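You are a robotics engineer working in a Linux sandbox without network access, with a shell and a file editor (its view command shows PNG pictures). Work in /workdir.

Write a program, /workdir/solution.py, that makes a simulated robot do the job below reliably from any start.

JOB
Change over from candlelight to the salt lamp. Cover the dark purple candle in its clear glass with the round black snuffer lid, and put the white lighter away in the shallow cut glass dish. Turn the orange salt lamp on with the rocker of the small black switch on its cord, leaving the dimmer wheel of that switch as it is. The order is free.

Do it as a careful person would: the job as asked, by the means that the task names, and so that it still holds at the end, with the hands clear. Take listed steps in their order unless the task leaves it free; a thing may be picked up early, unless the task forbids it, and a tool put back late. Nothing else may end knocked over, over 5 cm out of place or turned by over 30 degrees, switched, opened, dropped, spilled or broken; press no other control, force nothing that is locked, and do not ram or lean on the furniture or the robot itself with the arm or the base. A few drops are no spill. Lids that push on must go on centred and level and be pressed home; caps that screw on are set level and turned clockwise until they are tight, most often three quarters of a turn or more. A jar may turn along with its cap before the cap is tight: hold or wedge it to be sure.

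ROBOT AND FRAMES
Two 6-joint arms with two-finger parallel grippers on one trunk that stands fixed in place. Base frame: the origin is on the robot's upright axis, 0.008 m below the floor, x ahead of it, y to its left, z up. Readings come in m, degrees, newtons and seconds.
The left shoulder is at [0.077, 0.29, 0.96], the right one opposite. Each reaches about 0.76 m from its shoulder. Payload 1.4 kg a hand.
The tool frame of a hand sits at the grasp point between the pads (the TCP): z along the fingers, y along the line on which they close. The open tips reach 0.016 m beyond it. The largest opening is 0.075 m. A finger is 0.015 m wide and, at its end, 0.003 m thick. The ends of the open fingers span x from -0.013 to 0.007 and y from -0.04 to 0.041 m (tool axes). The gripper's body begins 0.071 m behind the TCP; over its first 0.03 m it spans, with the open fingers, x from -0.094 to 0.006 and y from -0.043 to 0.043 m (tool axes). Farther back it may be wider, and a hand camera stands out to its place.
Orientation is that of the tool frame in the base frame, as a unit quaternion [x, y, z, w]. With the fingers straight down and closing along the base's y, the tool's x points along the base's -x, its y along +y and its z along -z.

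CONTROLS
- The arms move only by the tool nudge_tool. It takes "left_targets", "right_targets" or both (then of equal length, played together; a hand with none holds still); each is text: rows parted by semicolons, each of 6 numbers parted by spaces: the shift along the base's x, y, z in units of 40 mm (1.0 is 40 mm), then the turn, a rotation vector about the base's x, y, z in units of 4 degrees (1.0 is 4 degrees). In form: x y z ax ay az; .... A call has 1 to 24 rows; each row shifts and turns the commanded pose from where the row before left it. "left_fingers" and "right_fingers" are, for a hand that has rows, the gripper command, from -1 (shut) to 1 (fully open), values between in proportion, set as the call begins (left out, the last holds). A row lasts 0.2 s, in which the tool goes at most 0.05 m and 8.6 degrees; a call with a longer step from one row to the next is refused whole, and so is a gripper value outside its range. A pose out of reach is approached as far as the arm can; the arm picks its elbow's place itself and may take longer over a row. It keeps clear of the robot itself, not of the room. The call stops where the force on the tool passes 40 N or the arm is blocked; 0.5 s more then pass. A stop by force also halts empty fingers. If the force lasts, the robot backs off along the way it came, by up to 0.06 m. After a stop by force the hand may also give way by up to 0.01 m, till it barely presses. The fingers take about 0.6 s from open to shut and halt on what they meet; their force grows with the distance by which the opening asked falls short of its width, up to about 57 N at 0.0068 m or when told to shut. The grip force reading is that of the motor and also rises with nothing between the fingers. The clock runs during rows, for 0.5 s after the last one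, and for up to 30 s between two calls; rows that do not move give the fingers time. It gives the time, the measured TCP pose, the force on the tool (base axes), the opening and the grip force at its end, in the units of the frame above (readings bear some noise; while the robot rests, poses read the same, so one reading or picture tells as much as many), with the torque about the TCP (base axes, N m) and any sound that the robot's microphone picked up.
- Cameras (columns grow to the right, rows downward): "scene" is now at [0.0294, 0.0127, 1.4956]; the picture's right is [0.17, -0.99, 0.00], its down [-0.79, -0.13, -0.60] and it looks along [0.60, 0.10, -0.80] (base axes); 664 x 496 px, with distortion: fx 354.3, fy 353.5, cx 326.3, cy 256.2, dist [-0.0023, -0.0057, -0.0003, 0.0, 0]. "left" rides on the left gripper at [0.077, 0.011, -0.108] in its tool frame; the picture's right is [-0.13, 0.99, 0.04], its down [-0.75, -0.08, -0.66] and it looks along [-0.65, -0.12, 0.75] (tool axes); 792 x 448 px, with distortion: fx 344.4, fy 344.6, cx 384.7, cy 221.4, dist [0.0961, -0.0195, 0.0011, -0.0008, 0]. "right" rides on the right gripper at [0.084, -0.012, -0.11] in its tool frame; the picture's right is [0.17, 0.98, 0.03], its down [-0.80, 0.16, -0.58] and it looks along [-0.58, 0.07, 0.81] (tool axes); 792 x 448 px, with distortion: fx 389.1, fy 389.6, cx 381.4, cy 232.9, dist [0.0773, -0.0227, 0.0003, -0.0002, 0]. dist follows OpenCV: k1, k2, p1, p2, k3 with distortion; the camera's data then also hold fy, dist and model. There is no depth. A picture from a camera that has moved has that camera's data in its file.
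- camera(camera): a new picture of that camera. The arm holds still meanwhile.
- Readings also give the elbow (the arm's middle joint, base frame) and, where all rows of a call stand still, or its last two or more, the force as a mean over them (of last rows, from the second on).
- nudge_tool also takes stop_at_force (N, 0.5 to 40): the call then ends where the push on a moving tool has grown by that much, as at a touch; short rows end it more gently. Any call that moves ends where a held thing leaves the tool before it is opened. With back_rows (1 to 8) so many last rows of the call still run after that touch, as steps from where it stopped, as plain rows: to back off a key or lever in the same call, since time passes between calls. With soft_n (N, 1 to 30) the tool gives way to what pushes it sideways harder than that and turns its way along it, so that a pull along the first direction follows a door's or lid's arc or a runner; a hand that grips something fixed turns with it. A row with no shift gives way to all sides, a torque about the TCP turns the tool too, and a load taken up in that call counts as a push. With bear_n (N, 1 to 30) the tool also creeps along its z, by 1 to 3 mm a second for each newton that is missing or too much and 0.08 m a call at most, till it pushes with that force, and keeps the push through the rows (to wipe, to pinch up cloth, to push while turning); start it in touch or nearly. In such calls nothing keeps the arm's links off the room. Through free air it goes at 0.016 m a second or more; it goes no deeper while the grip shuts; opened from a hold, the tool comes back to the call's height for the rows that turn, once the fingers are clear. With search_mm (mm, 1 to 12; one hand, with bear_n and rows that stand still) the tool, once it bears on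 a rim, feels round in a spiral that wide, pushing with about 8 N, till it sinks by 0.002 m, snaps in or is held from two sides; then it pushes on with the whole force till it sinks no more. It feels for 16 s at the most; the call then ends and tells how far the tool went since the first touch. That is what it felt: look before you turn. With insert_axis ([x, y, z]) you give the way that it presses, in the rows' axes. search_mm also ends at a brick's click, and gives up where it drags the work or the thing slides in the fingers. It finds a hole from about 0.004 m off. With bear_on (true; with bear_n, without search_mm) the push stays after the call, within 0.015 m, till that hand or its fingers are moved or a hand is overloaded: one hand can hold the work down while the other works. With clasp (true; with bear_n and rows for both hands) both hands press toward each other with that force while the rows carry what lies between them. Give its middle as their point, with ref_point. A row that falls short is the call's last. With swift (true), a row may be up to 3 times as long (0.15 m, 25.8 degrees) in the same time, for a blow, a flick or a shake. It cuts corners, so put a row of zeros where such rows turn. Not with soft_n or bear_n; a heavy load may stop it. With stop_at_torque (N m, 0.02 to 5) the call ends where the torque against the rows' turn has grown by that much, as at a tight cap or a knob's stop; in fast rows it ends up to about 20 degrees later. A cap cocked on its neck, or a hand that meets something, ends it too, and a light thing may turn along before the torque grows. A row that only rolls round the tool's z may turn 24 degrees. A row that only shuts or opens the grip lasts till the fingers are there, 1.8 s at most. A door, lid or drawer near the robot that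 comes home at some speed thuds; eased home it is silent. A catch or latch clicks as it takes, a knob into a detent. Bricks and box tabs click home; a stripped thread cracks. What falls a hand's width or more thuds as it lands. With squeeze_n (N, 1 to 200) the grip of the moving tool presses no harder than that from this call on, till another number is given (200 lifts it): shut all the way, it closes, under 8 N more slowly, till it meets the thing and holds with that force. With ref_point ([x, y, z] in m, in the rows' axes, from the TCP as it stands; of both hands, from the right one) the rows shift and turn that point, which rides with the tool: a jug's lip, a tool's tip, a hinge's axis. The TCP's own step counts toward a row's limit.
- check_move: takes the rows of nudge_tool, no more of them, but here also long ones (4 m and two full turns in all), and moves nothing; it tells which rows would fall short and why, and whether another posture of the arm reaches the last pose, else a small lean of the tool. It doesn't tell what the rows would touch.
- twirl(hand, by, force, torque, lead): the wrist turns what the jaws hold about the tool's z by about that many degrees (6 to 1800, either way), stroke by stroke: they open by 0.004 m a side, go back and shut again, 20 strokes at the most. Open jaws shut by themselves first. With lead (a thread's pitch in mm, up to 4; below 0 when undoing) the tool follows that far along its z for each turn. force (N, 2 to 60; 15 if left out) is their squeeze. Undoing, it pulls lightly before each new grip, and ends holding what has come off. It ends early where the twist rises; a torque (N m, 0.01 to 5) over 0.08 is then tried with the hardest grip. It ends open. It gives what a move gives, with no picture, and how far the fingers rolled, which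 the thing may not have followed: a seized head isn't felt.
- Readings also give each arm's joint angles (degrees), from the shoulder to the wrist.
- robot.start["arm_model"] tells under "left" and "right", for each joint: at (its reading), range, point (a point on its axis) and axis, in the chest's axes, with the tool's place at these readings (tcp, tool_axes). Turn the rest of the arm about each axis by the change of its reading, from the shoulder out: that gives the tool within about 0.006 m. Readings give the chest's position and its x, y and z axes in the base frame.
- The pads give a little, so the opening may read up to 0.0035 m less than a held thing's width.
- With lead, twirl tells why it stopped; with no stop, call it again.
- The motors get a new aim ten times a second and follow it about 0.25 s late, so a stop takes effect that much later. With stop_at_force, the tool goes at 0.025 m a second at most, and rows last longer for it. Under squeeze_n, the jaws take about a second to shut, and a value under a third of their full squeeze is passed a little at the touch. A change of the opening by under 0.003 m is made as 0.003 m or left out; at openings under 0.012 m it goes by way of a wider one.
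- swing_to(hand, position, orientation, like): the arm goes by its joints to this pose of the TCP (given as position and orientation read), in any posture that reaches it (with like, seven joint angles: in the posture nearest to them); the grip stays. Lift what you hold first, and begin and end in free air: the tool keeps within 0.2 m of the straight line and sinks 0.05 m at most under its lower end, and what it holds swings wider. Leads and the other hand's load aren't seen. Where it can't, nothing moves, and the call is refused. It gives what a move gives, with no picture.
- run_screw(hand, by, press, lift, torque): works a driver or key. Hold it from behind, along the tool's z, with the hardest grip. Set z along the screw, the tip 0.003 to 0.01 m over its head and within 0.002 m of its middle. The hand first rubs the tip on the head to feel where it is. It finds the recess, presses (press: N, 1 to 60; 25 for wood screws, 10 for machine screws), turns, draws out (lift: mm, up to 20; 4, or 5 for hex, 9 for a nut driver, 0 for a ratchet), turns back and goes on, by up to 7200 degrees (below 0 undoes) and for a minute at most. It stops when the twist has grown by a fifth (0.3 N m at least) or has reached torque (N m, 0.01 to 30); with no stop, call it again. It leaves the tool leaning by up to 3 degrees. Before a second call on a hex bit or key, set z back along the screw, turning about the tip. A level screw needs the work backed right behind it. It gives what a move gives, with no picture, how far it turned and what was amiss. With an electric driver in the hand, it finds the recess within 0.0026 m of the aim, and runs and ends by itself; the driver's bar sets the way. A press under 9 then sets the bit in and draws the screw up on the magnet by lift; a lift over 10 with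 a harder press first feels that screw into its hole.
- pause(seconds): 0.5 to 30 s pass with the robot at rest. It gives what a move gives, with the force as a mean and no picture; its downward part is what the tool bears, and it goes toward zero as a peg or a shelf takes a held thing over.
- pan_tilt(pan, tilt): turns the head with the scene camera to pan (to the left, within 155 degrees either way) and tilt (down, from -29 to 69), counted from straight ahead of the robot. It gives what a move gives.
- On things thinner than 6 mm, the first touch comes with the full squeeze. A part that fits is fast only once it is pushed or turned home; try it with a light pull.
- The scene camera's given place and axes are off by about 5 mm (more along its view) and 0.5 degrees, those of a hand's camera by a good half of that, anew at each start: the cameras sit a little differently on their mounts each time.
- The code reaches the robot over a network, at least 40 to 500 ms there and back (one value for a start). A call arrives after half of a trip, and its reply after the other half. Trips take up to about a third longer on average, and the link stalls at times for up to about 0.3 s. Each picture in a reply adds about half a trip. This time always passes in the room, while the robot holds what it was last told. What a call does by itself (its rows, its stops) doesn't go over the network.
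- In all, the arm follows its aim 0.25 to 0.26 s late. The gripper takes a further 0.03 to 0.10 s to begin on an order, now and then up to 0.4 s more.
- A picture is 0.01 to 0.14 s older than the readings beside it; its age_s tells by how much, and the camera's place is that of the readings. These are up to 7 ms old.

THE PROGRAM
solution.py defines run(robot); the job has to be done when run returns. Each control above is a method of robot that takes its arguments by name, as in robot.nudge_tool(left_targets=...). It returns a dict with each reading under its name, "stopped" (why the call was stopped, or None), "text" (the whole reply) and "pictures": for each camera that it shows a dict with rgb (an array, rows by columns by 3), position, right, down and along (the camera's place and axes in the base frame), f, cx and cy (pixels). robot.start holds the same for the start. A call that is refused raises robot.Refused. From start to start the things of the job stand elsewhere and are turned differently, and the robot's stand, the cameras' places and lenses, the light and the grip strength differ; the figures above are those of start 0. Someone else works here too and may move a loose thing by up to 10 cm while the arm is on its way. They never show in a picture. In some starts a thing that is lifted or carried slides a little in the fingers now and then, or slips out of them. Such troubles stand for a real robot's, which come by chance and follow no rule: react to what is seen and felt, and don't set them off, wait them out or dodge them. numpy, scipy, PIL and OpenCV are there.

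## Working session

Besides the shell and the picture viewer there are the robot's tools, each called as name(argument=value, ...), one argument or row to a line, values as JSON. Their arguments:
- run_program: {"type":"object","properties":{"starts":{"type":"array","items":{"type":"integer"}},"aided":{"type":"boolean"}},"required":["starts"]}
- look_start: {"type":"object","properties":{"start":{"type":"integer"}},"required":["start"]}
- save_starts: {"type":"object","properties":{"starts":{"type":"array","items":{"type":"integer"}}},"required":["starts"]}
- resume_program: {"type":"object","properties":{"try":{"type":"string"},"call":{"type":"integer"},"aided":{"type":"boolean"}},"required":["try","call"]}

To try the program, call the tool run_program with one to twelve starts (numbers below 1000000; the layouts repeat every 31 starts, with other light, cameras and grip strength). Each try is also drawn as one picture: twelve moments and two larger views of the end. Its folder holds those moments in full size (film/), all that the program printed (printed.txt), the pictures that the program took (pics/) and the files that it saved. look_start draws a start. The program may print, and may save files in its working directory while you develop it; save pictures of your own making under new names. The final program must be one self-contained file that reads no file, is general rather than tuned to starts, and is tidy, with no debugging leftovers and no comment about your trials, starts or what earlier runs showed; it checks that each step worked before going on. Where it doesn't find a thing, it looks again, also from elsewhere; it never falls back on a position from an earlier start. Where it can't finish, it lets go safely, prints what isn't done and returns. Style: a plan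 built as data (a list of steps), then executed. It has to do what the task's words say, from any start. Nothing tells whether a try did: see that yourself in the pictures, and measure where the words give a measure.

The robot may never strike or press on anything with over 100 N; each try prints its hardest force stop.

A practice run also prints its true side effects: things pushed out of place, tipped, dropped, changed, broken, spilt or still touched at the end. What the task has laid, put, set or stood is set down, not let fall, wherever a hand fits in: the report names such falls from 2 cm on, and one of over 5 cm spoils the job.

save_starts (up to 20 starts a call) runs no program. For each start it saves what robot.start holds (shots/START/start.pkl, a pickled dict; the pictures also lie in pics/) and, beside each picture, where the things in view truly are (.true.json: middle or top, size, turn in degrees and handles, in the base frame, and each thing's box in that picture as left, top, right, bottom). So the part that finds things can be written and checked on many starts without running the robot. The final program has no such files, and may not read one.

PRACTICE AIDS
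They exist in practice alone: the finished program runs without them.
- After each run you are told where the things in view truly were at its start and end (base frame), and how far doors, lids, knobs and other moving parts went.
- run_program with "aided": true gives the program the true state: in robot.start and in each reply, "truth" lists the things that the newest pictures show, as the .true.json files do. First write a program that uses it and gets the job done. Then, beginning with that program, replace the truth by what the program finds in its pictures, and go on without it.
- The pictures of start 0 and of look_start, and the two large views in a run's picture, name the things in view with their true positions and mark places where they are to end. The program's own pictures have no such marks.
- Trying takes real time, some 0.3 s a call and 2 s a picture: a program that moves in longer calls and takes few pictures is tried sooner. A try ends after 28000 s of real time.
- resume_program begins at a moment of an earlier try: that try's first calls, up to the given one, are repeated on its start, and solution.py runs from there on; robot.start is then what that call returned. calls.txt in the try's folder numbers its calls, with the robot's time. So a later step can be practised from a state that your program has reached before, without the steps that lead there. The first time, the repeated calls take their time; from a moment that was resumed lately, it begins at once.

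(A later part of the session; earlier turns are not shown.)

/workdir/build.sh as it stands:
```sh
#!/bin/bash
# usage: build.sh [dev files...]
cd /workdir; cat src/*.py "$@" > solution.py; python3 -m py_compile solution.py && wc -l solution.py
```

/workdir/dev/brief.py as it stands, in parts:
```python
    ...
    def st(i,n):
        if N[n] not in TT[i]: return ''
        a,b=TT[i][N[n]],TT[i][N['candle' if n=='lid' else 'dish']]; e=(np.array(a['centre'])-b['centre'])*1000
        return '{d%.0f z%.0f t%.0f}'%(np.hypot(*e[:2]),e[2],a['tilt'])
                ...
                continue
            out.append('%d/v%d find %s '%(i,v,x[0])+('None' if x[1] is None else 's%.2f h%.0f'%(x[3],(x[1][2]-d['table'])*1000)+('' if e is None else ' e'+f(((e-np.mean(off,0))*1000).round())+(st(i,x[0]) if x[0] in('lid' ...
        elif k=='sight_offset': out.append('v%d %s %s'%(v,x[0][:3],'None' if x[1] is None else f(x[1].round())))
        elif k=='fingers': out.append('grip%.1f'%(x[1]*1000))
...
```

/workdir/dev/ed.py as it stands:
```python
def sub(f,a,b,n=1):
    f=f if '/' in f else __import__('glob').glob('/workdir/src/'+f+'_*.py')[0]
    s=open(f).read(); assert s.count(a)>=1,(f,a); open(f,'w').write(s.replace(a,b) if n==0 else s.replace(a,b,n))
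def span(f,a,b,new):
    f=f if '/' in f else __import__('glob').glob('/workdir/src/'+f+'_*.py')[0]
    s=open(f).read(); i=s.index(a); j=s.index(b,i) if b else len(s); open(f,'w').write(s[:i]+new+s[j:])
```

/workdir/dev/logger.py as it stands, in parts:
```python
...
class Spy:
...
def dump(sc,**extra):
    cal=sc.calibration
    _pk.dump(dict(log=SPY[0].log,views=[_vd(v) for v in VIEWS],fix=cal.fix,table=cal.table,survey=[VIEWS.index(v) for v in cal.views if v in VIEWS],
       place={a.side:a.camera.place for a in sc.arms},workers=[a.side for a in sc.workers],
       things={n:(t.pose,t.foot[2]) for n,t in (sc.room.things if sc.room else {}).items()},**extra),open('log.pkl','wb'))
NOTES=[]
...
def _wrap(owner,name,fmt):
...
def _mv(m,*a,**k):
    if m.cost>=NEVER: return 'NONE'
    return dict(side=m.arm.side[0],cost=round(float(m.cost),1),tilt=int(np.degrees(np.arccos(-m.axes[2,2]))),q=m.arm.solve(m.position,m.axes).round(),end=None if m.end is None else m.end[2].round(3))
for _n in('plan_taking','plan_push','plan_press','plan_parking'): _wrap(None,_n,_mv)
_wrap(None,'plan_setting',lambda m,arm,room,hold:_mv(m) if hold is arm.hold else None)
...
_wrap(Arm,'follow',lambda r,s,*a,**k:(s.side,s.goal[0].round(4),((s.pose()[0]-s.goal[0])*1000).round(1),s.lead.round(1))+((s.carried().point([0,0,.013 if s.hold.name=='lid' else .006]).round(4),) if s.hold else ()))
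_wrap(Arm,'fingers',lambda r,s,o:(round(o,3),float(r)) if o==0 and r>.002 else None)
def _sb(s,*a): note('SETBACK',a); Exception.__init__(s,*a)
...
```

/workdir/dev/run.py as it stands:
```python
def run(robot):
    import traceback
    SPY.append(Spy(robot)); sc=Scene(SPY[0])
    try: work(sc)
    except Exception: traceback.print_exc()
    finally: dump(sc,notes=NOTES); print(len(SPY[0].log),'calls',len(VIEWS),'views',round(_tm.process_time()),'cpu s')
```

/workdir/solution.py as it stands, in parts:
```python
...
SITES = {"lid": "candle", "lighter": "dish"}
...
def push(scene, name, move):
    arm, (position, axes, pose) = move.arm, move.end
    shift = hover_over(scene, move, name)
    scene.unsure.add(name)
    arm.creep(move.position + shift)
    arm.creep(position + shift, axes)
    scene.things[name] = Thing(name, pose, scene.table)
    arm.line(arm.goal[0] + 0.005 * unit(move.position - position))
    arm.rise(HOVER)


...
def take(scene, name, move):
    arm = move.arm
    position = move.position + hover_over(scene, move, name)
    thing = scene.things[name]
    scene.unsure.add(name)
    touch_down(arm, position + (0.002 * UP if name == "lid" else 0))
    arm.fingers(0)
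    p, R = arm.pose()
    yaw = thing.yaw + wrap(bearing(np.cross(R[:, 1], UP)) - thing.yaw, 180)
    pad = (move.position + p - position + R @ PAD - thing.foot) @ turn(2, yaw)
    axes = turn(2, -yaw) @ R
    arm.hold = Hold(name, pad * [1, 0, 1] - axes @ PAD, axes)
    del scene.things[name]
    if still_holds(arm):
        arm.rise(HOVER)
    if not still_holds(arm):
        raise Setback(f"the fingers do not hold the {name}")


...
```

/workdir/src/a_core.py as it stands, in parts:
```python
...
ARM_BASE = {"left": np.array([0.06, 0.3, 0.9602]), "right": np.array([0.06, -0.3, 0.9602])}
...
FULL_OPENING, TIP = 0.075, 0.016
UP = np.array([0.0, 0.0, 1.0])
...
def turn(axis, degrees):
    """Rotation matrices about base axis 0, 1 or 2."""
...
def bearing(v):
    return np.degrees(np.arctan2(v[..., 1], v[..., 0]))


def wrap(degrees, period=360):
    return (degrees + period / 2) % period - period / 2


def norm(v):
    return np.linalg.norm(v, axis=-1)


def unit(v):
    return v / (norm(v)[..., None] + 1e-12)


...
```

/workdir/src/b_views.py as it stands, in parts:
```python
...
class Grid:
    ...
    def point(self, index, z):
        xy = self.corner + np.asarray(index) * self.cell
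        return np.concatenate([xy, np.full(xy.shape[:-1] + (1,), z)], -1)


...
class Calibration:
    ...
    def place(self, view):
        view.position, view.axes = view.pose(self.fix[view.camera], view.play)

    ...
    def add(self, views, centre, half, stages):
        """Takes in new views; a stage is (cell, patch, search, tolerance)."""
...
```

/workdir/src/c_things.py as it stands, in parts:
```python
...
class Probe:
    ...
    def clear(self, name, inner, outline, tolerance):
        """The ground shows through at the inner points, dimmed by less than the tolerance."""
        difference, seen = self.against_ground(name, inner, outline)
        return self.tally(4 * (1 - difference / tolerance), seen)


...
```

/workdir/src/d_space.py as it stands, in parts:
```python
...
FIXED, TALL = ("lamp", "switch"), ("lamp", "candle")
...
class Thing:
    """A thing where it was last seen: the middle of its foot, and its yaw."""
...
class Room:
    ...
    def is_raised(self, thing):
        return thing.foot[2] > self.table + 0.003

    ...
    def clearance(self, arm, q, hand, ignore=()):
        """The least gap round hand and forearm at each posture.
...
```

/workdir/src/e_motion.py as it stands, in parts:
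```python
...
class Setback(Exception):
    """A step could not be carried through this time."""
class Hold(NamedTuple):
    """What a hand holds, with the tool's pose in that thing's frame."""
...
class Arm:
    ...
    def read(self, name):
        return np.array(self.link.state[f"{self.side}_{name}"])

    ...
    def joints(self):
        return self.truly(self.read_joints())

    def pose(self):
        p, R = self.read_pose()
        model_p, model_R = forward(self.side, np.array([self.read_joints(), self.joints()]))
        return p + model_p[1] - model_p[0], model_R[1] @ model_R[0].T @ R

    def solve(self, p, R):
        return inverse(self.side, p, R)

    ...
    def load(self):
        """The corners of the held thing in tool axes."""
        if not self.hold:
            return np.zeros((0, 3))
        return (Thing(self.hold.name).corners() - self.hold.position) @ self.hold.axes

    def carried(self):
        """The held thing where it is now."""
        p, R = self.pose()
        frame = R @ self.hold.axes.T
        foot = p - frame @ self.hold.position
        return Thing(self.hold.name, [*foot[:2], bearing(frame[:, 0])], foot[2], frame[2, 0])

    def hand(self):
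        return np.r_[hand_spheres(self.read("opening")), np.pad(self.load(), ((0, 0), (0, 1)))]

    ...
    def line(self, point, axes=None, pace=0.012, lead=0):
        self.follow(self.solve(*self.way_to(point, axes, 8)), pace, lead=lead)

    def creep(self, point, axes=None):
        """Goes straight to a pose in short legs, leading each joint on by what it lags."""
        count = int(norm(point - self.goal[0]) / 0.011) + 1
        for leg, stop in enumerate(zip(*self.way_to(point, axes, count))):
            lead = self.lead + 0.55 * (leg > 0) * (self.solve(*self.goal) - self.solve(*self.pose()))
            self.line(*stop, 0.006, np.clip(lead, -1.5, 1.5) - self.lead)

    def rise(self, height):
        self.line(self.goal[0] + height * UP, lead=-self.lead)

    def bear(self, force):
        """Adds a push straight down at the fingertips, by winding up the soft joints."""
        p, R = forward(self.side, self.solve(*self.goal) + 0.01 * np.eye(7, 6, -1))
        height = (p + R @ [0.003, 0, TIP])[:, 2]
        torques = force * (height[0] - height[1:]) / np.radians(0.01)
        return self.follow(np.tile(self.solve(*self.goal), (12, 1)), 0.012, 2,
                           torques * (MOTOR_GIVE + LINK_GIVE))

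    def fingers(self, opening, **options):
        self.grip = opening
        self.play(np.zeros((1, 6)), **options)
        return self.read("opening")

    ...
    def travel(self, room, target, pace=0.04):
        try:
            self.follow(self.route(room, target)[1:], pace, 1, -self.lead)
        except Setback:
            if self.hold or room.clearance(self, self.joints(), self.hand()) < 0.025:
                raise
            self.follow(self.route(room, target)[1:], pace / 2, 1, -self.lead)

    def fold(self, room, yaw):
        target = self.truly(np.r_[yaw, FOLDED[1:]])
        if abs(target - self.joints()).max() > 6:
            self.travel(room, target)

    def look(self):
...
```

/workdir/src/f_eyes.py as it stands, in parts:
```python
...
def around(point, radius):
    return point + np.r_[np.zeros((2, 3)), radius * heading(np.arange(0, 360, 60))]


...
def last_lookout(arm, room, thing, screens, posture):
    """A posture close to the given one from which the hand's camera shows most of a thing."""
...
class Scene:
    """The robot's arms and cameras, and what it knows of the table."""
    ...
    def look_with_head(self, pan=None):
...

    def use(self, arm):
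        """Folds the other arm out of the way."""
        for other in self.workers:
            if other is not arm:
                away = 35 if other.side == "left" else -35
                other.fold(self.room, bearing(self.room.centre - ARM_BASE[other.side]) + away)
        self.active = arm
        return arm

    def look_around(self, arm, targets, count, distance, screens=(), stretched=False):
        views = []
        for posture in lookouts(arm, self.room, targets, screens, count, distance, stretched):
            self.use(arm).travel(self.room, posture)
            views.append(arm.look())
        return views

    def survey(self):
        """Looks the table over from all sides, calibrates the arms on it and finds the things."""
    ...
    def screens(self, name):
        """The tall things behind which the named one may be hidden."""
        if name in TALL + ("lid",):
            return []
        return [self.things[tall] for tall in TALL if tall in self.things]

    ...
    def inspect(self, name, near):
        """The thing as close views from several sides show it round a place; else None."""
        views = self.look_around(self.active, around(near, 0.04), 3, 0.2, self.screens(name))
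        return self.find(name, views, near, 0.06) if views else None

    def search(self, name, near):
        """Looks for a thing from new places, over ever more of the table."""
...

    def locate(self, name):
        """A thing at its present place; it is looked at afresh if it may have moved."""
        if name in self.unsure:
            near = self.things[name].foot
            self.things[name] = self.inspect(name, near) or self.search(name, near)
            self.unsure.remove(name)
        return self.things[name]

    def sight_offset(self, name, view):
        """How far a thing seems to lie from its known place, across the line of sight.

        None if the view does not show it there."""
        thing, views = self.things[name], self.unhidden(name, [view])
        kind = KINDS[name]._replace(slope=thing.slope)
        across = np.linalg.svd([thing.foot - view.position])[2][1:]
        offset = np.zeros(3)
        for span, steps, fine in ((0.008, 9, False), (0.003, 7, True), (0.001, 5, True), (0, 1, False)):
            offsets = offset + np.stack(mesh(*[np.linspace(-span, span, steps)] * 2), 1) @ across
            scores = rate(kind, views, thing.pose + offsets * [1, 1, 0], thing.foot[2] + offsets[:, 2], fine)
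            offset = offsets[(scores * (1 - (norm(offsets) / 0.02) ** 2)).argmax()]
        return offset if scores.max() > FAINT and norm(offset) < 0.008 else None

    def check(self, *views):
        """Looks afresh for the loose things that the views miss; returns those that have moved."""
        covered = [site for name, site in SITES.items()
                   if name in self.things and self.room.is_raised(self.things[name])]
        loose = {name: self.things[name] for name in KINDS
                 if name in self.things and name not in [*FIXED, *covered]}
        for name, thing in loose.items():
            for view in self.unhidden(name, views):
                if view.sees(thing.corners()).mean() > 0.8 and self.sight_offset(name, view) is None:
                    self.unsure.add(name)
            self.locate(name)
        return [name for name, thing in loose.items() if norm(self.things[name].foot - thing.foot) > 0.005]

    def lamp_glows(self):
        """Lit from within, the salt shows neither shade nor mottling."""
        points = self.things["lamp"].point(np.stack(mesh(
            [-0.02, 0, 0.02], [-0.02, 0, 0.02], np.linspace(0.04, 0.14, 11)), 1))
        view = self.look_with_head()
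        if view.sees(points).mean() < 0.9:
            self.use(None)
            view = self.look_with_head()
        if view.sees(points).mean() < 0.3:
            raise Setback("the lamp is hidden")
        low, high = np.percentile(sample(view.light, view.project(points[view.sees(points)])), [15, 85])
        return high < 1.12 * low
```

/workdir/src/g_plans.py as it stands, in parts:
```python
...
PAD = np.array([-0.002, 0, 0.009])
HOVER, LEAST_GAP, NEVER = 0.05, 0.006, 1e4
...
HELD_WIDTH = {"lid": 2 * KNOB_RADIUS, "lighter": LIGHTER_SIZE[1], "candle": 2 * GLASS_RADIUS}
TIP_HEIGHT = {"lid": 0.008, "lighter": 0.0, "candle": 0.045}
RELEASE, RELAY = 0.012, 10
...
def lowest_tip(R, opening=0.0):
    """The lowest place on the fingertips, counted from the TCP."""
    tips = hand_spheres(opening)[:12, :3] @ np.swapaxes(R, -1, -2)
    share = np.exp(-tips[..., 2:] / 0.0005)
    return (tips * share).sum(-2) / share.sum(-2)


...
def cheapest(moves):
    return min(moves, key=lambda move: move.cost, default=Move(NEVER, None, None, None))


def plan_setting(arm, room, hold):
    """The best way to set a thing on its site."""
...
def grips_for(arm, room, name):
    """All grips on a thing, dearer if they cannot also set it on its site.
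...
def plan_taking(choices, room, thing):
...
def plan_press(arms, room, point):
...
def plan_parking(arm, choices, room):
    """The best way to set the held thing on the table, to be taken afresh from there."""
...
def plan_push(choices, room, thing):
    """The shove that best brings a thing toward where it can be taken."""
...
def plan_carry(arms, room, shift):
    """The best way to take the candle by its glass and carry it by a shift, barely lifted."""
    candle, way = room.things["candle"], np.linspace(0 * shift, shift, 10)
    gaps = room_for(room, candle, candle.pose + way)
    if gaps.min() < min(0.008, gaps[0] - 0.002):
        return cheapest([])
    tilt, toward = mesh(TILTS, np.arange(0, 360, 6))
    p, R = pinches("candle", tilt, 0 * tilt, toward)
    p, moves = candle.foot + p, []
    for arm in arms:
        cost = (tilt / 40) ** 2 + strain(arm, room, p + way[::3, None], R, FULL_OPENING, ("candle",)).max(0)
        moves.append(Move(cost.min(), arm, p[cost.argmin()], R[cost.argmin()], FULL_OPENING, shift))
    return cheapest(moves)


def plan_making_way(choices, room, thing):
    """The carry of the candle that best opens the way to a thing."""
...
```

```bash
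cd /workdir && cat > src/h_job.py <<'EOF'
# ---------------------------------------------------------------------------
# The job.
# ---------------------------------------------------------------------------

AWKWARD, SKIM = 11, 0.015
SQUEEZE = {"lid": 200, "lighter": 200, "candle": 25}
ROCKER_TOP, ROCKER_SPOTS = 0.0165, (-0.022, -0.019, -0.0245)


def hover_over(scene, move, name):
    """Goes over a pose, with a last look at the named thing and its neighbours on the way.

    Returns the shift by which that look corrects the thing's place."""
    if move.cost >= NEVER:
        scene.doubt(name)
        raise Setback(f"the {name} is out of reach")
    arm, known = scene.use(move.arm), scene.things[name]
    if not arm.hold and abs(arm.grip - move.opening) > 0.002:
        arm.fingers(move.opening)
    posture = arm.solve(move.position + HOVER * UP, move.axes)
    arm.travel(scene.room, last_lookout(arm, scene.room, known, scene.screens(name), posture))
    view = arm.look()
    shift = scene.sight_offset(name, view)
    if shift is None:
        scene.doubt(name)
    if moved := scene.check(view, scene.look_with_head()):
        raise Setback(f"the {moved[0]} is no longer where it was")
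    arm.travel(scene.room, posture, 0.02)
    return scene.things[name].foot - known.foot if shift is None else shift


def touch_down(arm, position):
    """Lowers the tool till it rests lightly at a position, anew if it lands beside it."""
    aim = position
    for tries_left in (2, 1, 0):
        arm.creep(aim + 0.005 * UP)
        lead = arm.lead
        arm.line(aim - 0.002 * UP, pace=0.004)
        if arm.pose()[0][2] > aim[2] + 0.001:
            arm.bear(1.5)
        miss = (arm.pose()[0] - position) * [1, 1, 0]
        if norm(miss) < 0.003 or not tries_left:
            return
        aim = aim - 0.7 * miss
        arm.line(aim + 0.025 * UP, lead=lead - arm.lead)


def push(scene, name, move):
    arm, (position, axes, pose) = move.arm, move.end
    shift = hover_over(scene, move, name)
    scene.doubt(name)
    arm.creep(move.position + shift)
    arm.creep(position + shift, axes)
    scene.things[name] = Thing(name, pose, scene.table)
    arm.line(arm.goal[0] + 0.005 * unit(move.position - position))
    arm.rise(HOVER)


def still_holds(arm):
    return abs(arm.read("opening") - HELD_WIDTH[arm.hold.name]) < 0.6 * HELD_WIDTH[arm.hold.name]


def take(scene, name, move, lift):
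    arm = move.arm
    position = move.position + hover_over(scene, move, name)
    thing = scene.things[name]
    scene.doubt(name)
    touch_down(arm, position + (0.002 * UP if TIP_HEIGHT[name] else 0))
    arm.fingers(0, squeeze_n=SQUEEZE[name])
    p, R = arm.pose()
    yaw = thing.yaw + wrap(bearing(np.cross(R[:, 1], UP)) - thing.yaw, 180)
    pad = (move.position + p - position + R @ PAD - thing.foot) @ turn(2, yaw)
    axes = turn(2, -yaw) @ R
    arm.hold = Hold(name, pad * [1, 0, 1] - axes @ PAD, axes)
    del scene.things[name]
    if still_holds(arm):
        arm.rise(lift)
    if not still_holds(arm):
        raise Setback(f"the fingers do not hold the {name}")


def let_go(scene, arm):
    thing, arm.hold = arm.carried(), None
    scene.things[thing.name] = thing
    arm.fingers(HELD_WIDTH[thing.name] + RELEASE)
    arm.rise(HOVER)


def set_down(scene, arm):
    """Sets the held thing on the table beneath it."""
    touch_down(arm, np.r_[arm.goal[0][:2], scene.table + arm.hold.position[2]])
    let_go(scene, arm)


def park(scene, arm):
    """Sets the held thing on a free part of the table; the candle is never far above one."""
    if arm.hold.name != "candle":
        choices = {worker: grips_for(worker, scene.room, arm.hold.name) for worker in scene.workers}
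        move = plan_parking(arm, choices, scene.room)
        if move.cost >= NEVER:
            raise Setback(f"there is no room to set the {arm.hold.name} down")
        arm.travel(scene.room, arm.solve(move.position + HOVER * UP, move.axes))
    set_down(scene, arm)


def deliver(scene, arm):
    """Sets the held thing on its site, or on the table if this hold does not allow that."""
    name = arm.hold.name
    move = plan_setting(arm, scene.room, arm.hold) if name in SITES else cheapest([])
    if move.cost > RELAY + 4:
        return park(scene, arm)
    position = move.position + hover_over(scene, move, SITES[name])
    if not still_holds(arm):
        raise Setback(f"the {name} has slipped away")
    touch_down(arm, position)
    return let_go(scene, arm)


def fetch(scene, name, move):
    take(scene, name, move, HOVER)
    deliver(scene, move.arm)


def carry(scene, name, move):
    take(scene, name, move, SKIM)
    move.arm.creep(move.arm.goal[0] + move.end)
    set_down(scene, move.arm)


def put_away(scene, name, attempt):
    """Brings a thing to its site, or else makes it easier to take."""
    thing, room = scene.things[name], scene.room
    choices = {arm: grips_for(arm, room, name) for arm in scene.workers}
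    taking = plan_taking(choices, room, thing)
    options = [(taking.cost, fetch, name, taking)]
    if taking.cost > AWKWARD and not room.is_raised(thing):
        shove, making_way = plan_push(choices, room, thing), plan_making_way(choices, room, thing)
        options += [(shove.cost + 1 + 1.5 * attempt, push, name, shove),
                    (making_way.cost + attempt, carry, "candle", making_way)]
    _, action, handled, move = min(options, key=lambda option: option[0])
    scene.homes.setdefault(handled, scene.things[handled].foot)
    action(scene, handled, move)


def is_put_away(scene, name):
    thing = scene.things[name]
    off_centre = norm((thing.foot - scene.things[SITES[name]].foot)[:2])
    if name == "lid":
        return scene.room.is_raised(thing) and off_centre < 0.006
    return thing.slope != 0 and off_centre < 0.021


def put_back(scene, name, attempt):
    """Returns a thing that had to make way to its place, or as near to it as there is room."""
    home, foot = scene.homes[name], scene.things[name].foot
    moves = [plan_carry(scene.workers, scene.room, spot - foot) for spot in around(home, 0.018)]
    carry(scene, name, moves[0] if moves[0].cost < AWKWARD else cheapest(moves))


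def is_in_its_place(scene, name):
    return name not in scene.homes or norm(scene.things[name].foot - scene.homes[name]) < 0.025


def press_rocker(scene, name, attempt):
    """Bears down on the rocker's outer end, harder and harder, till it clicks over."""
    spot = [ROCKER_SPOTS[attempt % len(ROCKER_SPOTS)], 0, ROCKER_TOP]
    move = plan_press(scene.workers, scene.room, scene.things[name].point(spot))
    shift = hover_over(scene, move, name)
    arm, position = move.arm, move.position + shift
    touch_down(arm, position + 0.001 * UP)
    lead, tip = arm.lead, lowest_tip(move.axes) @ move.axes
    for force in [1.5] * 6 + [3] * 7:
        clicked = arm.bear(force).get("heard")
        p, R = arm.pose()
        drift = p + R @ tip - position - move.axes @ tip
        if clicked or norm(drift[:2]) > 0.006 or drift[2] < -0.009:
            break
    arm.line(arm.goal[0], lead=lead - arm.lead)
    arm.rise(HOVER)


def is_lit(scene, name):
    return scene.lamp_glows()


def recover(scene):
    """After a setback: notes what has left the fingers, and lifts the hand clear."""
    arm = scene.active
    if arm.hold and not still_holds(arm):
        thing, arm.hold = arm.carried(), None
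        scene.things[thing.name] = Thing(thing.name, thing.pose, scene.table)
        arm.fingers(min(arm.read("opening") + RELEASE, FULL_OPENING))
    if scene.room.clearance(arm, arm.joints(), arm.hand()) < 0.02:
        arm.rise(HOVER)


class Step(NamedTuple):
    title: str
    thing: str
    act: Callable
    is_done: Callable
    attempts: int


PLAN = [
    Step("put the lighter in the dish", "lighter", put_away, is_put_away, 9),
    Step("put the candle back in its place", "candle", put_back, is_in_its_place, 3),
    Step("turn the lamp on", "switch", press_rocker, is_lit, 4),
    Step("cover the candle", "lid", put_away, is_put_away, 7),
]


def guarded(action, *arguments):
    """The action's result, or None after a setback."""
    try:
        return action(*arguments)
    except Setback as setback:
        print(f"Setback: {setback}")
        return None


def carry_out(scene, step):
    """Works at a step till it is seen to be done; the hands end empty."""
    for attempt in range(step.attempts + 1):
        try:
            if scene.active.hold:
                deliver(scene, scene.active)
            scene.check(scene.look_with_head())
            if step.is_done(scene, step.thing):
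                return True
            if attempt < step.attempts:
                step.act(scene, step.thing, attempt)
        except Setback as setback:
            print(f"Setback: {setback}")
            guarded(recover, scene)
    if scene.active.hold:
        guarded(park, scene, scene.active)
    return False


def work(scene):
    """Goes through the plan, then once more to see that all still holds; returns the steps done."""
    scene.survey()
    for _ in range(2):
        done = [step for step in PLAN if carry_out(scene, step)]
        guarded(scene.fold, scene.workers)
    return done


def run(robot):
    done = guarded(work, Scene(robot)) or []
    for step in PLAN:
        print(f"{'Done' if step in done else 'Not done'}: {step.title}")
EOF
python3 - <<'EOF'
exec(open('/workdir/dev/ed.py').read())
span('f','    def use(self, arm):','    def look_around(','''    def fold(self, arms):
        for arm in arms:
            away = 35 if arm.side == "left" else -35
            arm.fold(self.room, bearing(self.room.centre - ARM_BASE[arm.side]) + away)

    def use(self, arm):
        """Folds the other arm out of the way."""
        self.fold(other for other in self.workers if other is not arm)
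        self.active = arm
        return arm

''')
sub('f','self.use(None)','self.fold(self.workers)')
span('f','    def locate(self, name):','    def sight_offset(','''    def doubt(self, name):
        if name not in FIXED:
            self.unsure.add(name)

''')
sub('f','''                    self.unsure.add(name)
            self.locate(name)
''','''                    self.doubt(name)
        for name, thing in loose.items():
            if name in self.unsure:
                self.things[name] = self.inspect(name, thing.foot) or self.search(name, thing.foot)
                self.unsure.remove(name)
''')
sub('g','''    if gaps.min() < min(0.008, gaps[0] - 0.002):
        return cheapest([])
    tilt, toward''','''    if gaps.min() < min(0.008, gaps[0] - 0.002) or room.is_raised(room.things["lid"]):
        return cheapest([])
    tilt, toward''')
open('/workdir/dev/run.py','w').write('''_run=run
_si=Scene.__init__; SC=[]
def _sinit(s,r): _si(s,r); SC.append(s)
Scene.__init__=_sinit
def run(robot):
    import traceback
    SPY.append(Spy(robot))
    try: _run(SPY[0])
    except Exception: traceback.print_exc()
    finally: dump(SC[0],notes=NOTES)
''')
sub('/workdir/dev/logger.py',"'plan_parking')","'plan_parking','plan_making_way')")
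sub('/workdir/dev/logger.py',"lambda r,s,o:","lambda r,s,o,**k:")
sub('h','''        print(f"{'Done' if step in done else 'Not done'}: {step.title}")''','''        if step not in done:
            print(f"Not done: {step.title}")''')
sub('h','''    arm = move.arm
    position = move.position + hover_over(scene, move, name)
    thing = scene.things[name]''','''    shift = hover_over(scene, move, name)
    arm, position, thing = move.arm, move.position + shift, scene.things[name]''')
sub('h','(move.position + p - position + R @ PAD - thing.foot)','(p - shift + R @ PAD - thing.foot)')
sub('h','''    shift = hover_over(scene, move, name)
    arm, position, thing = move.arm, move.position + shift, scene.things[name]''','''    arm, thing = move.arm, scene.things[name]
    shift = hover_over(scene, move, name)''')
sub('h','touch_down(arm, position + (0.002 * UP if','touch_down(arm, move.position + shift + (0.002 * UP if')
EOF
./build.sh dev/logger.py dev/run.py
```

```text
1945 solution.py
```

run_program(
  starts=[24,15,18],
  aided=true,
)

```text
start 24: the program ran to its end; ended at 438 s after 259 calls; force stops 0; side effects: none; picture: runs/030_start24/film.png
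truly, at the start (base frame, m): candle snuffer lid middle [0.522, 0.021, 0.782], turned -99.0 degrees; glass candle middle [0.642, -0.088, 0.808], turned 39.0 degrees; lighter middle [0.719, -0.043, 0.775], turned 12.0 degrees; cut glass dish middle [0.631, 0.066, 0.78], turned -147.0 degrees; lipstick cap middle [0.434, 0.067, 0.819], turned -177.0 degrees; lipstick cap middle [0.468, 0.135, 0.819], turned -149.0 degrees; lipstick middle [0.434, 0.067, 0.802], turned -177.0 degrees; lipstick middle [0.468, 0.135, 0.802], turned -149.0 degrees; lipstick cap middle [0.534, 0.091, 0.819], turned -140.0 degrees; lipstick middle [0.534, 0.091, 0.802], turned -140.0 degrees; palette lid middle [0.58, 0.237, 0.78], turned to -0.0 degrees (shut 0.0, open 135.0); eyeshadow palette middle [0.58, 0.237, 0.773], turned -74.0 degrees; eyeshadow pot lid middle [0.671, 0.164, 0.789], turned -134.0 degrees; eyeshadow pot middle [0.671, 0.164, 0.78], turned -134.0 degrees; swatch card middle [0.658, 0.309, 0.77], turned -128.0 degrees
truly, at the end (base frame, m): candle snuffer lid middle [0.688, -0.016, 0.859], turned -111.0 degrees; glass candle middle [0.687, -0.016, 0.808], turned 38.0 degrees; lighter middle [0.625, 0.055, 0.793], turned 68.0 degrees; cut glass dish middle [0.631, 0.066, 0.78], turned -147.0 degrees; salt lamp switch middle [0.763, -0.228, 0.784], turned to 12.0 degrees (shut -12.0, open 12.0); lipstick cap middle [0.468, 0.135, 0.819], turned -149.0 degrees; lipstick middle [0.468, 0.135, 0.802], turned -149.0 degrees; lipstick cap middle [0.434, 0.067, 0.819], turned -177.0 degrees; lipstick middle [0.434, 0.067, 0.802], turned -177.0 degrees; palette lid middle [0.58, 0.237, 0.78], turned to -0.0 degrees (shut 0.0, open 135.0); lipstick cap middle [0.534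, 0.091, 0.819], turned -140.0 degrees; eyeshadow palette middle [0.58, 0.237, 0.773], turned -74.0 degrees; lipstick middle [0.534, 0.091, 0.802], turned -140.0 degrees
truly, parts that move: palette lid turns from 0 (shut) to 135 (open) degrees: -0 at the start, -0 to -0 on the way, -0 at the end; salt lamp switch turns from -12 (shut) to 12 (open) degrees: -12 at the start, -12 to 12 on the way, 12 at the end; lighter button slides from 0 (shut) to 4 (open) mm: -0 at the start, -0 to -0 on the way, -0 at the end; dimmer dial turns from -120 (shut) to 120 (open) degrees: 120 at the start, 120 to 120 on the way, 120 at the end
Setback: the candle is no longer where it was
Setback: the candle is out of reach
Setback: the candle is out of reach
Setback: the candle is out of reach
Not done: put the candle back in its place

start 15: the program ran to its end; ended at 382 s after 221 calls; force stops 0; side effects: none; picture: runs/030_start15/film.png
truly, at the start (base frame, m): candle snuffer lid middle [0.486, -0.073, 0.767], turned 47.0 degrees; glass candle middle [0.582, -0.113, 0.792], turned 168.0 degrees; lighter middle [0.643, -0.098, 0.76], turned -60.0 degrees; cut glass dish middle [0.555, 0.043, 0.765], turned -137.0 degrees; salt lamp switch middle [0.661, -0.263, 0.769], turned to -12.0 degrees (shut -12.0, open 12.0); lipstick cap middle [0.397, 0.024, 0.804], turned -144.0 degrees; lipstick middle [0.397, 0.024, 0.787], turned -144.0 degrees; lipstick cap middle [0.455, 0.038, 0.804], turned -123.0 degrees; lipstick cap middle [0.445, 0.106, 0.804], turned -174.0 degrees; lipstick middle [0.455, 0.038, 0.787], turned -123.0 degrees; lipstick middle [0.445, 0.106, 0.787], turned -174.0 degrees; palette lid middle [0.533, 0.233, 0.765], turned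 to -0.0 degrees (shut 0.0, open 135.0); dimmer dial middle [0.641, -0.239, 0.773], turned to 120.0 degrees (shut -120.0, open 120.0); eyeshadow palette middle [0.533, 0.233, 0.758], turned -65.0 degrees; cord switch middle [0.651, -0.251, 0.761], turned 129.0 degrees; lighter button middle [0.656, -0.133, 0.76], slid to -0.0 (shut 0.0, open 0.004)
truly, at the end (base frame, m): candle snuffer lid middle [0.583, -0.113, 0.843], turned 34.0 degrees; glass candle middle [0.582, -0.113, 0.792], turned 168.0 degrees; lighter middle [0.554, 0.059, 0.779], turned 87.0 degrees; cut glass dish middle [0.555, 0.043, 0.765], turned -137.0 degrees; salt lamp switch middle [0.661, -0.263, 0.769], turned to 12.0 degrees (shut -12.0, open 12.0); lipstick cap middle [0.445, 0.106, 0.804], turned -174.0 degrees; lipstick middle [0.445, 0.106, 0.787], turned -174.0 degrees; lipstick cap middle [0.397, 0.024, 0.804], turned -144.0 degrees; palette lid middle [0.533, 0.233, 0.765], turned to -0.0 degrees (shut 0.0, open 135.0); eyeshadow palette middle [0.533, 0.233, 0.758], turned -65.0 degrees; lipstick cap middle [0.455, 0.038, 0.804], turned -123.0 degrees; lipstick middle [0.397, 0.024, 0.787], turned -144.0 degrees; lipstick middle [0.455, 0.038, 0.787], turned -123.0 degrees; lighter button middle [0.563, 0.096, 0.785], slid to -0.0 (shut 0.0, open 0.004); swatch card middle [0.621, 0.282, 0.755], turned -135.0 degrees; eyeshadow pot lid middle [0.626, 0.176, 0.774], turned -149.0 degrees
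truly, parts that move: salt lamp switch turns from -12 (shut) to 12 (open) degrees: -12 at the start, -12 to 12 on the way, 12 at the end; palette lid turns from 0 (shut) to 135 (open) degrees: -0 at the start, -0 to -0 on the way, -0 at the end; dimmer dial turns from -120 (shut) to 120 (open) degrees: 120 at the start, 120 to 120 on the way, 120 at the end; lighter button slides from 0 (shut) to 4 (open) mm: -0 at the start, -0 to -0 on the way, -0 at the end; sliding window slides from 0 (shut) to 400 (open) mm: 0 at the start, 0 to 0 on the way, 0 at the end

start 18: the program ran to its end; ended at 441 s after 254 calls; force stops 0; side effects: none; picture: runs/030_start18/film.png
truly, at the start (base frame, m): candle snuffer lid middle [0.485, -0.007, 0.778], turned -28.0 degrees; glass candle middle [0.604, -0.142, 0.803], turned 134.0 degrees; lighter middle [0.731, -0.103, 0.77], turned 53.0 degrees; cut glass dish middle [0.599, 0.003, 0.776], turned 122.0 degrees; salt lamp switch middle [0.743, -0.287, 0.779], turned to -12.0 degrees (shut -12.0, open 12.0); lipstick cap middle [0.403, 0.077, 0.814], turned -148.0 degrees; lipstick middle [0.403, 0.077, 0.798], turned -148.0 degrees; lipstick cap middle [0.453, 0.087, 0.814], turned -151.0 degrees; lipstick middle [0.453, 0.087, 0.798], turned -151.0 degrees; lipstick cap middle [0.547, 0.121, 0.814], turned -119.0 degrees; lipstick middle [0.547, 0.121, 0.798], turned -119.0 degrees; palette lid middle [0.613, 0.199, 0.776], turned to -0.0 degrees (shut 0.0, open 135.0); eyeshadow palette middle [0.613, 0.199, 0.769], turned -35.0 degrees; eyeshadow pot lid middle [0.669, 0.08, 0.785], turned 176.0 degrees; eyeshadow pot middle [0.669, 0.08, 0.775], turned 176.0 degrees
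truly, at the end (base frame, m): candle snuffer lid middle [0.606, -0.141, 0.854], turned -46.0 degrees; glass candle middle [0.606, -0.141, 0.803], turned 134.0 degrees; lighter middle [0.588, 0.007, 0.788], turned -14.0 degrees; cut glass dish middle [0.599, 0.004, 0.776], turned 122.0 degrees; salt lamp switch middle [0.743, -0.286, 0.779], turned to 12.0 degrees (shut -12.0, open 12.0); lipstick cap middle [0.403, 0.077, 0.814], turned -148.0 degrees; lipstick cap middle [0.453, 0.087, 0.814], turned -151.0 degrees; lipstick middle [0.403, 0.077, 0.798], turned -148.0 degrees; lipstick middle [0.453, 0.087, 0.798], turned -151.0 degrees; lipstick cap middle [0.547, 0.121, 0.814], turned -119.0 degrees; lipstick middle [0.547, 0.121, 0.798], turned -119.0 degrees; palette lid middle [0.613, 0.199, 0.776], turned to -0.0 degrees (shut 0.0, open 135.0); eyeshadow palette middle [0.613, 0.199, 0.769], turned -35.0 degrees
truly, parts that move: salt lamp switch turns from -12 (shut) to 12 (open) degrees: -12 at the start, -12 to 12 on the way, 12 at the end; palette lid turns from 0 (shut) to 135 (open) degrees: -0 at the start, -0 to -0 on the way, -0 at the end; dimmer dial turns from -120 (shut) to 120 (open) degrees: 120 at the start, 120 to 120 on the way, 120 at the end; lighter button slides from 0 (shut) to 4 (open) mm: -0 at the start, -0 to -0 on the way, -0 at the end
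```

```bash
cd /workdir && sed -i "s/elif k=='sight_offset': out.append/elif k=='sight_offset':\n          if x[1] is None or np.linalg.norm(x[1])>4: out.append/" dev/brief.py && python3 - <<'EOF'
s=open('/workdir/dev/brief.py').read()
s=s.replace("            out.append('%d/v%d find","            if v==d['survey'][-1] and x[1] is not None and x[3]>.8: continue\n            out.append('%d/v%d find")
open('/workdir/dev/brief.py','w').write(s)
EOF
python3 dev/brief.py '030_*'; cat > dev/tr.py <<'EOF'
import pickle,sys,numpy as np
# run name [from to]: true track of a thing
d=pickle.load(open('runs/'+sys.argv[1]+'/log.pkl','rb')); L=d['log']; last=None; a,b=(list(map(int,sys.argv[3:5]))+[0,9999][len(sys.argv[3:5]):]); st={}; out=[]
for i,r in enumerate(L):
    st.update(r)
    for t in r.get('truth') or []:
        if t['name']==dict(lid='candle snuffer lid',candle='glass candle',dish='cut glass dish').get(sys.argv[2],sys.argv[2]):
            c=np.r_[np.array(t['centre'])*1000,t['yaw'],t['tilt']].round().astype(int)
            if a<=i<=b and (last is None or abs(c-last).max()>1):
                out.append('%d:%s h%.0f'%(i,' '.join(map(str,c)),1000*min(np.linalg.norm(np.array(st[s+'_position'])-t['centre']) for s in('left','right')))); last=c
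print(' | '.join(out))
EOF
python3 dev/tr.py 030_start24 candle; python3 dev/tr.py 030_start15 candle
```

```text
== 030_start15 L15 222 calls: 51/v21 find lamp s0.74 h-0 | 52 taking NONE | 52 push r c14.9 t52 | 52 taking NONE | 52 taking NONE | 52 taking r c11.8 t33 | 52 taking r c9.9 t33 | 52 taking NONE | 52 taking r c10.4 t33 | 52 taking NONE | 52 taking NONE | 52 taking NONE | 52 taking NONE | 52 taking l c12.3 t44 | 52 taking r c10.6 t36 | 52 taking l c12.3 t44 | 52 taking r c10.9 t37 | 52 taking l c12.1 t44 | 52 taking l c11.1 t44 | 52 taking l c11.9 t44 | 52 taking l c10.9 t46 | 52 taking l c11.8 t44 | 52 taking l c10.7 t49 | 52 taking l c11.7 t44 | 52 taking l c10.8 t49 | 52 taking r c8.1 t44 | 52 taking l c11.7 t44 | 52 taking l c11.1 t44 | 52 taking r c8.6 t45 | 52 taking r c6.4 t40 | 52 taking l c11.8 t44 | 52 taking l c11.1 t44 | 52 taking l c8.8 t48 | 52 taking r c6.6 t43 | 52 taking l c12.6 t44 | 52 taking l c11.1 t44 | 52 taking NONE | 52 making_way r c14.2 t32 | grip57.1 | 84/v28 find candle s0.87 h-0 e[-1 -3] | 84 taking r c5.9 t40 | v30 can None | 94/v33 find candle s0.87 h-0 e[0 -3] | grip21.8 | 103 setting r c0.6 t50 | 122/v39 find lighter s0.86 h18 e[1 -4]{d16 z14 t10} | grip56.9 | 157/v46 find candle s0.90 h-0 e[0 -1] | 159 lamp_glows False | 159 press r c1.6 t32 | 181 lamp_glows True | 182 taking r c3.7 t24 | grip15.6 | 195 setting r c3.2 t24 | 215/v62 find lid s0.93 h76 e[-0 -2]{d1 z51 t0} | 220 lamp_glows True
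== 030_start18 L18 255 calls: 52 taking NONE | 52 push r c14.7 t52 | 52 taking NONE | 52 taking NONE | 52 taking NONE | 52 taking NONE | 52 taking NONE | 52 taking NONE | 52 taking NONE | 52 taking NONE | 52 taking NONE | 52 taking NONE | 52 taking NONE | 52 taking NONE | 52 taking NONE | 52 taking NONE | 52 taking r c10.8 t52 | 52 taking r c8.7 t52 | 52 taking NONE | 52 taking NONE | 52 taking NONE | 52 taking r c10.4 t53 | 52 taking NONE | 52 taking r c10.4 t53 | 52 taking r c8.8 t53 | 52 taking r c10.4 t53 | 52 taking r c8.4 t52 | 52 taking r c10.4 t51 | 52 taking r c7.8 t50 | 52 taking r c8.8 t52 | 52 taking r c7.5 t50 | 52 taking r c7.5 t50 | 52 taking r c8.4 t52 | 52 taking r c7.5 t50 | 52 taking r c7.5 t50 | 52 taking r c7.5 t50 | 52 taking r c7.5 t50 | 52 taking NONE | 52 taking NONE | 52 taking NONE | 52 taking NONE | 52 taking r c11.5 t52 | 52 taking r c9.4 t53 | 52 taking NONE | 52 taking NONE | 52 taking NONE | 52 taking NONE | 52 taking r c12.9 t53 | 52 taking r c12.1 t53 | 52 taking NONE | 52 taking NONE | 52 taking NONE | 52 making_way r c14.5 t27 | v24 dis [-4 2 -1] | grip56.6 | 90/v28 find candle s0.87 h0 e[1 1] | 90 taking r c7.5 t50 | grip21.6 | 104 setting r c0.7 t41 | 129/v36 find lighter s0.84 h22 e[-0 0]{d6 z16 t0} | 129 taking l c1.7 t40 | grip21.6 | 143 setting l c0.6 t29 | 163/v44 find lighter s0.78 h18 e[1 -0]{d11 z12 t10} | grip56.6 | 193/v51 find candle s0.90 h0 e[0 2] | 197 lamp_glows False | 197 press r c2.7 t46 | 216 lamp_glows True | 217 taking r c3.9 t27 | grip15.9 | 229 setting r c3.4 t27 | 248/v67 find lid s0.77 h76 e[1 2]{d0 z51 t0} | 253 lamp_glows True
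== 030_start24 L24 260 calls: 51/v21 find lighter s0.80 h0 e[-3 1]{d140 z-5 t0} | 52 taking NONE | 52 push l c22.6 t52 | 52 taking NONE | 52 taking NONE | 52 taking NONE | 52 taking NONE | 52 taking NONE | 52 taking NONE | 52 taking NONE | 52 taking NONE | 52 taking NONE | 52 taking NONE | 52 taking r c7.9 t52 | 52 taking NONE | 52 taking NONE | 52 taking NONE | 52 taking r c7.2 t50 | 52 taking NONE | 52 taking NONE | 52 taking NONE | 52 taking NONE | 52 taking NONE | 52 taking NONE | 52 taking NONE | 52 taking NONE | 52 taking NONE | 52 taking NONE | 52 taking r c15.2 t53 | 52 taking NONE | 52 taking r c15.4 t53 | 52 taking r c6.9 t52 | 52 taking r c5.5 t50 | 52 taking NONE | 52 taking NONE | 52 taking r c8.6 t52 | 52 taking r c5.5 t50 | 52 taking r c5.5 t50 | 52 taking NONE | 52 taking NONE | 52 taking r c10.4 t53 | 52 taking r c6.4 t50 | 52 making_way r c13.5 t40 | grip57.2 | 85/v28 find candle s0.89 h0 e[1 1] | 85 taking r c5.3 t50 | grip21.6 | 98 setting r c1.7 t50 | 118/v36 find lighter s0.78 h18 e[1 -0]{d13 z13 t11} | grip56.5 | 139 LAG[-8 -8 -22] | 164/v43 find candle s0.90 h0 e[1 2] | 168 lamp_glows False | 168 press r c3.3 t50 | 185 lamp_glows True | 186 taking r c4.4 t40 | v53 can None | 196/v56 find candle None | 204/v60 find candle s0.93 h0 e[-2 1] | 211/v63 find candle s0.94 h0 e[-0 1] | 211 SETBACK the candle is no longer where it was | 212 taking r c6.3 t52 | v66 lig None | 221/v69 find lighter s0.87 h18 e[0 1]{d13 z13 t11} | grip15.8 | 230 setting r c3.2 t53 | 250/v75 find lid s0.77 h76 e[0 1]{d1 z51 t0} | 253 SETBACK the candle is out of reach | 254 SETBACK the candle is out of reach | 255 SETBACK the candle is out of reach | 258 lamp_glows True
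0:642 -88 808 39 0 h394 | 64:636 -90 808 39 2 h35 | 65:637 -96 809 39 2 h34 | 66:649 -105 823 38 1 h34 | 67:654 -113 822 38 0 h34 | 68:662 -121 824 39 1 h34 | 69:669 -130 826 39 1 h33 | 70:673 -138 825 39 1 h34 | 71:678 -147 823 38 1 h34 | 72:681 -156 822 39 0 h34 | 73:680 -156 815 39 0 h34 | 74:682 -156 809 39 0 h33 | 75:684 -156 808 39 1 h33 | 138:680 -157 815 39 2 h24 | 139:677 -156 808 39 2 h26 | 140:674 -140 818 39 0 h27 | 141:671 -130 823 39 0 h26 | 142:662 -123 818 39 0 h26 | 143:659 -114 821 39 0 h26 | 144:654 -104 823 39 0 h27 | 145:649 -97 823 39 0 h27 | 146:643 -88 823 39 0 h27 | 147:643 -88 818 39 1 h26 | 148:645 -87 817 39 2 h26 | 149:648 -86 817 39 2 h27 | 150:642 -88 808 39 1 h25 | 151:646 -87 828 39 1 h27 | 152:650 -85 831 39 2 h26 | 153:649 -86 821 39 2 h25 | 154:649 -86 814 39 2 h26 | 155:647 -87 808 39 1 h25 | 188:687 -16 808 38 0 h184
0:582 -113 792 168 0 h325 | 64:579 -114 792 168 0 h37 | 66:580 -134 793 167 1 h37 | 67:583 -144 797 167 1 h37 | 68:585 -153 798 167 1 h37 | 69:590 -162 799 167 0 h38 | 70:593 -171 800 167 0 h37 | 71:596 -181 800 167 0 h37 | 72:599 -189 801 167 0 h37 | 73:605 -188 802 167 2 h37 | 74:606 -188 800 167 2 h37 | 75:602 -189 797 168 1 h36 | 76:603 -188 792 167 0 h41 | 136:596 -189 793 168 1 h35 | 137:595 -184 793 167 1 h35 | 138:591 -174 793 167 2 h35 | 139:589 -161 798 168 1 h35 | 140:589 -152 802 168 0 h36 | 141:588 -141 803 167 0 h36 | 142:586 -132 804 167 0 h35 | 143:582 -123 804 167 0 h35 | 144:583 -112 812 168 1 h35 | 145:586 -111 812 168 2 h35 | 146:586 -111 808 168 2 h35 | 147:581 -113 799 167 1 h34 | 148:582 -113 792 168 0 h41
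```

```bash
cd /workdir && python3 - <<'EOF'
exec(open('/workdir/dev/ed.py').read())
sub('h','''    scene.homes.setdefault(handled, scene.things[handled].foot)
''','')
sub('h','''    take(scene, name, move, SKIM)
''','''    foot = scene.things[name].foot
    take(scene, name, move, SKIM)
    scene.homes.setdefault(name, foot)
''')
sub('h','''    return name not in scene.homes or norm(scene.things[name].foot - scene.homes[name]) < 0.025
''','''    if name in scene.homes and norm(scene.things[name].foot - scene.homes[name]) < 0.025:
        del scene.homes[name]
    return name not in scene.homes
''')
sub('/workdir/dev/logger.py',"for _n in('plan_taking','plan_push'","_wrap(None,'plan_taking',lambda m,c,room,t:_mv(m) if room is SC[0].room else None)\nfor _n in('plan_push'")
EOF
./build.sh dev/logger.py dev/run.py
```

```text
1949 solution.py
```

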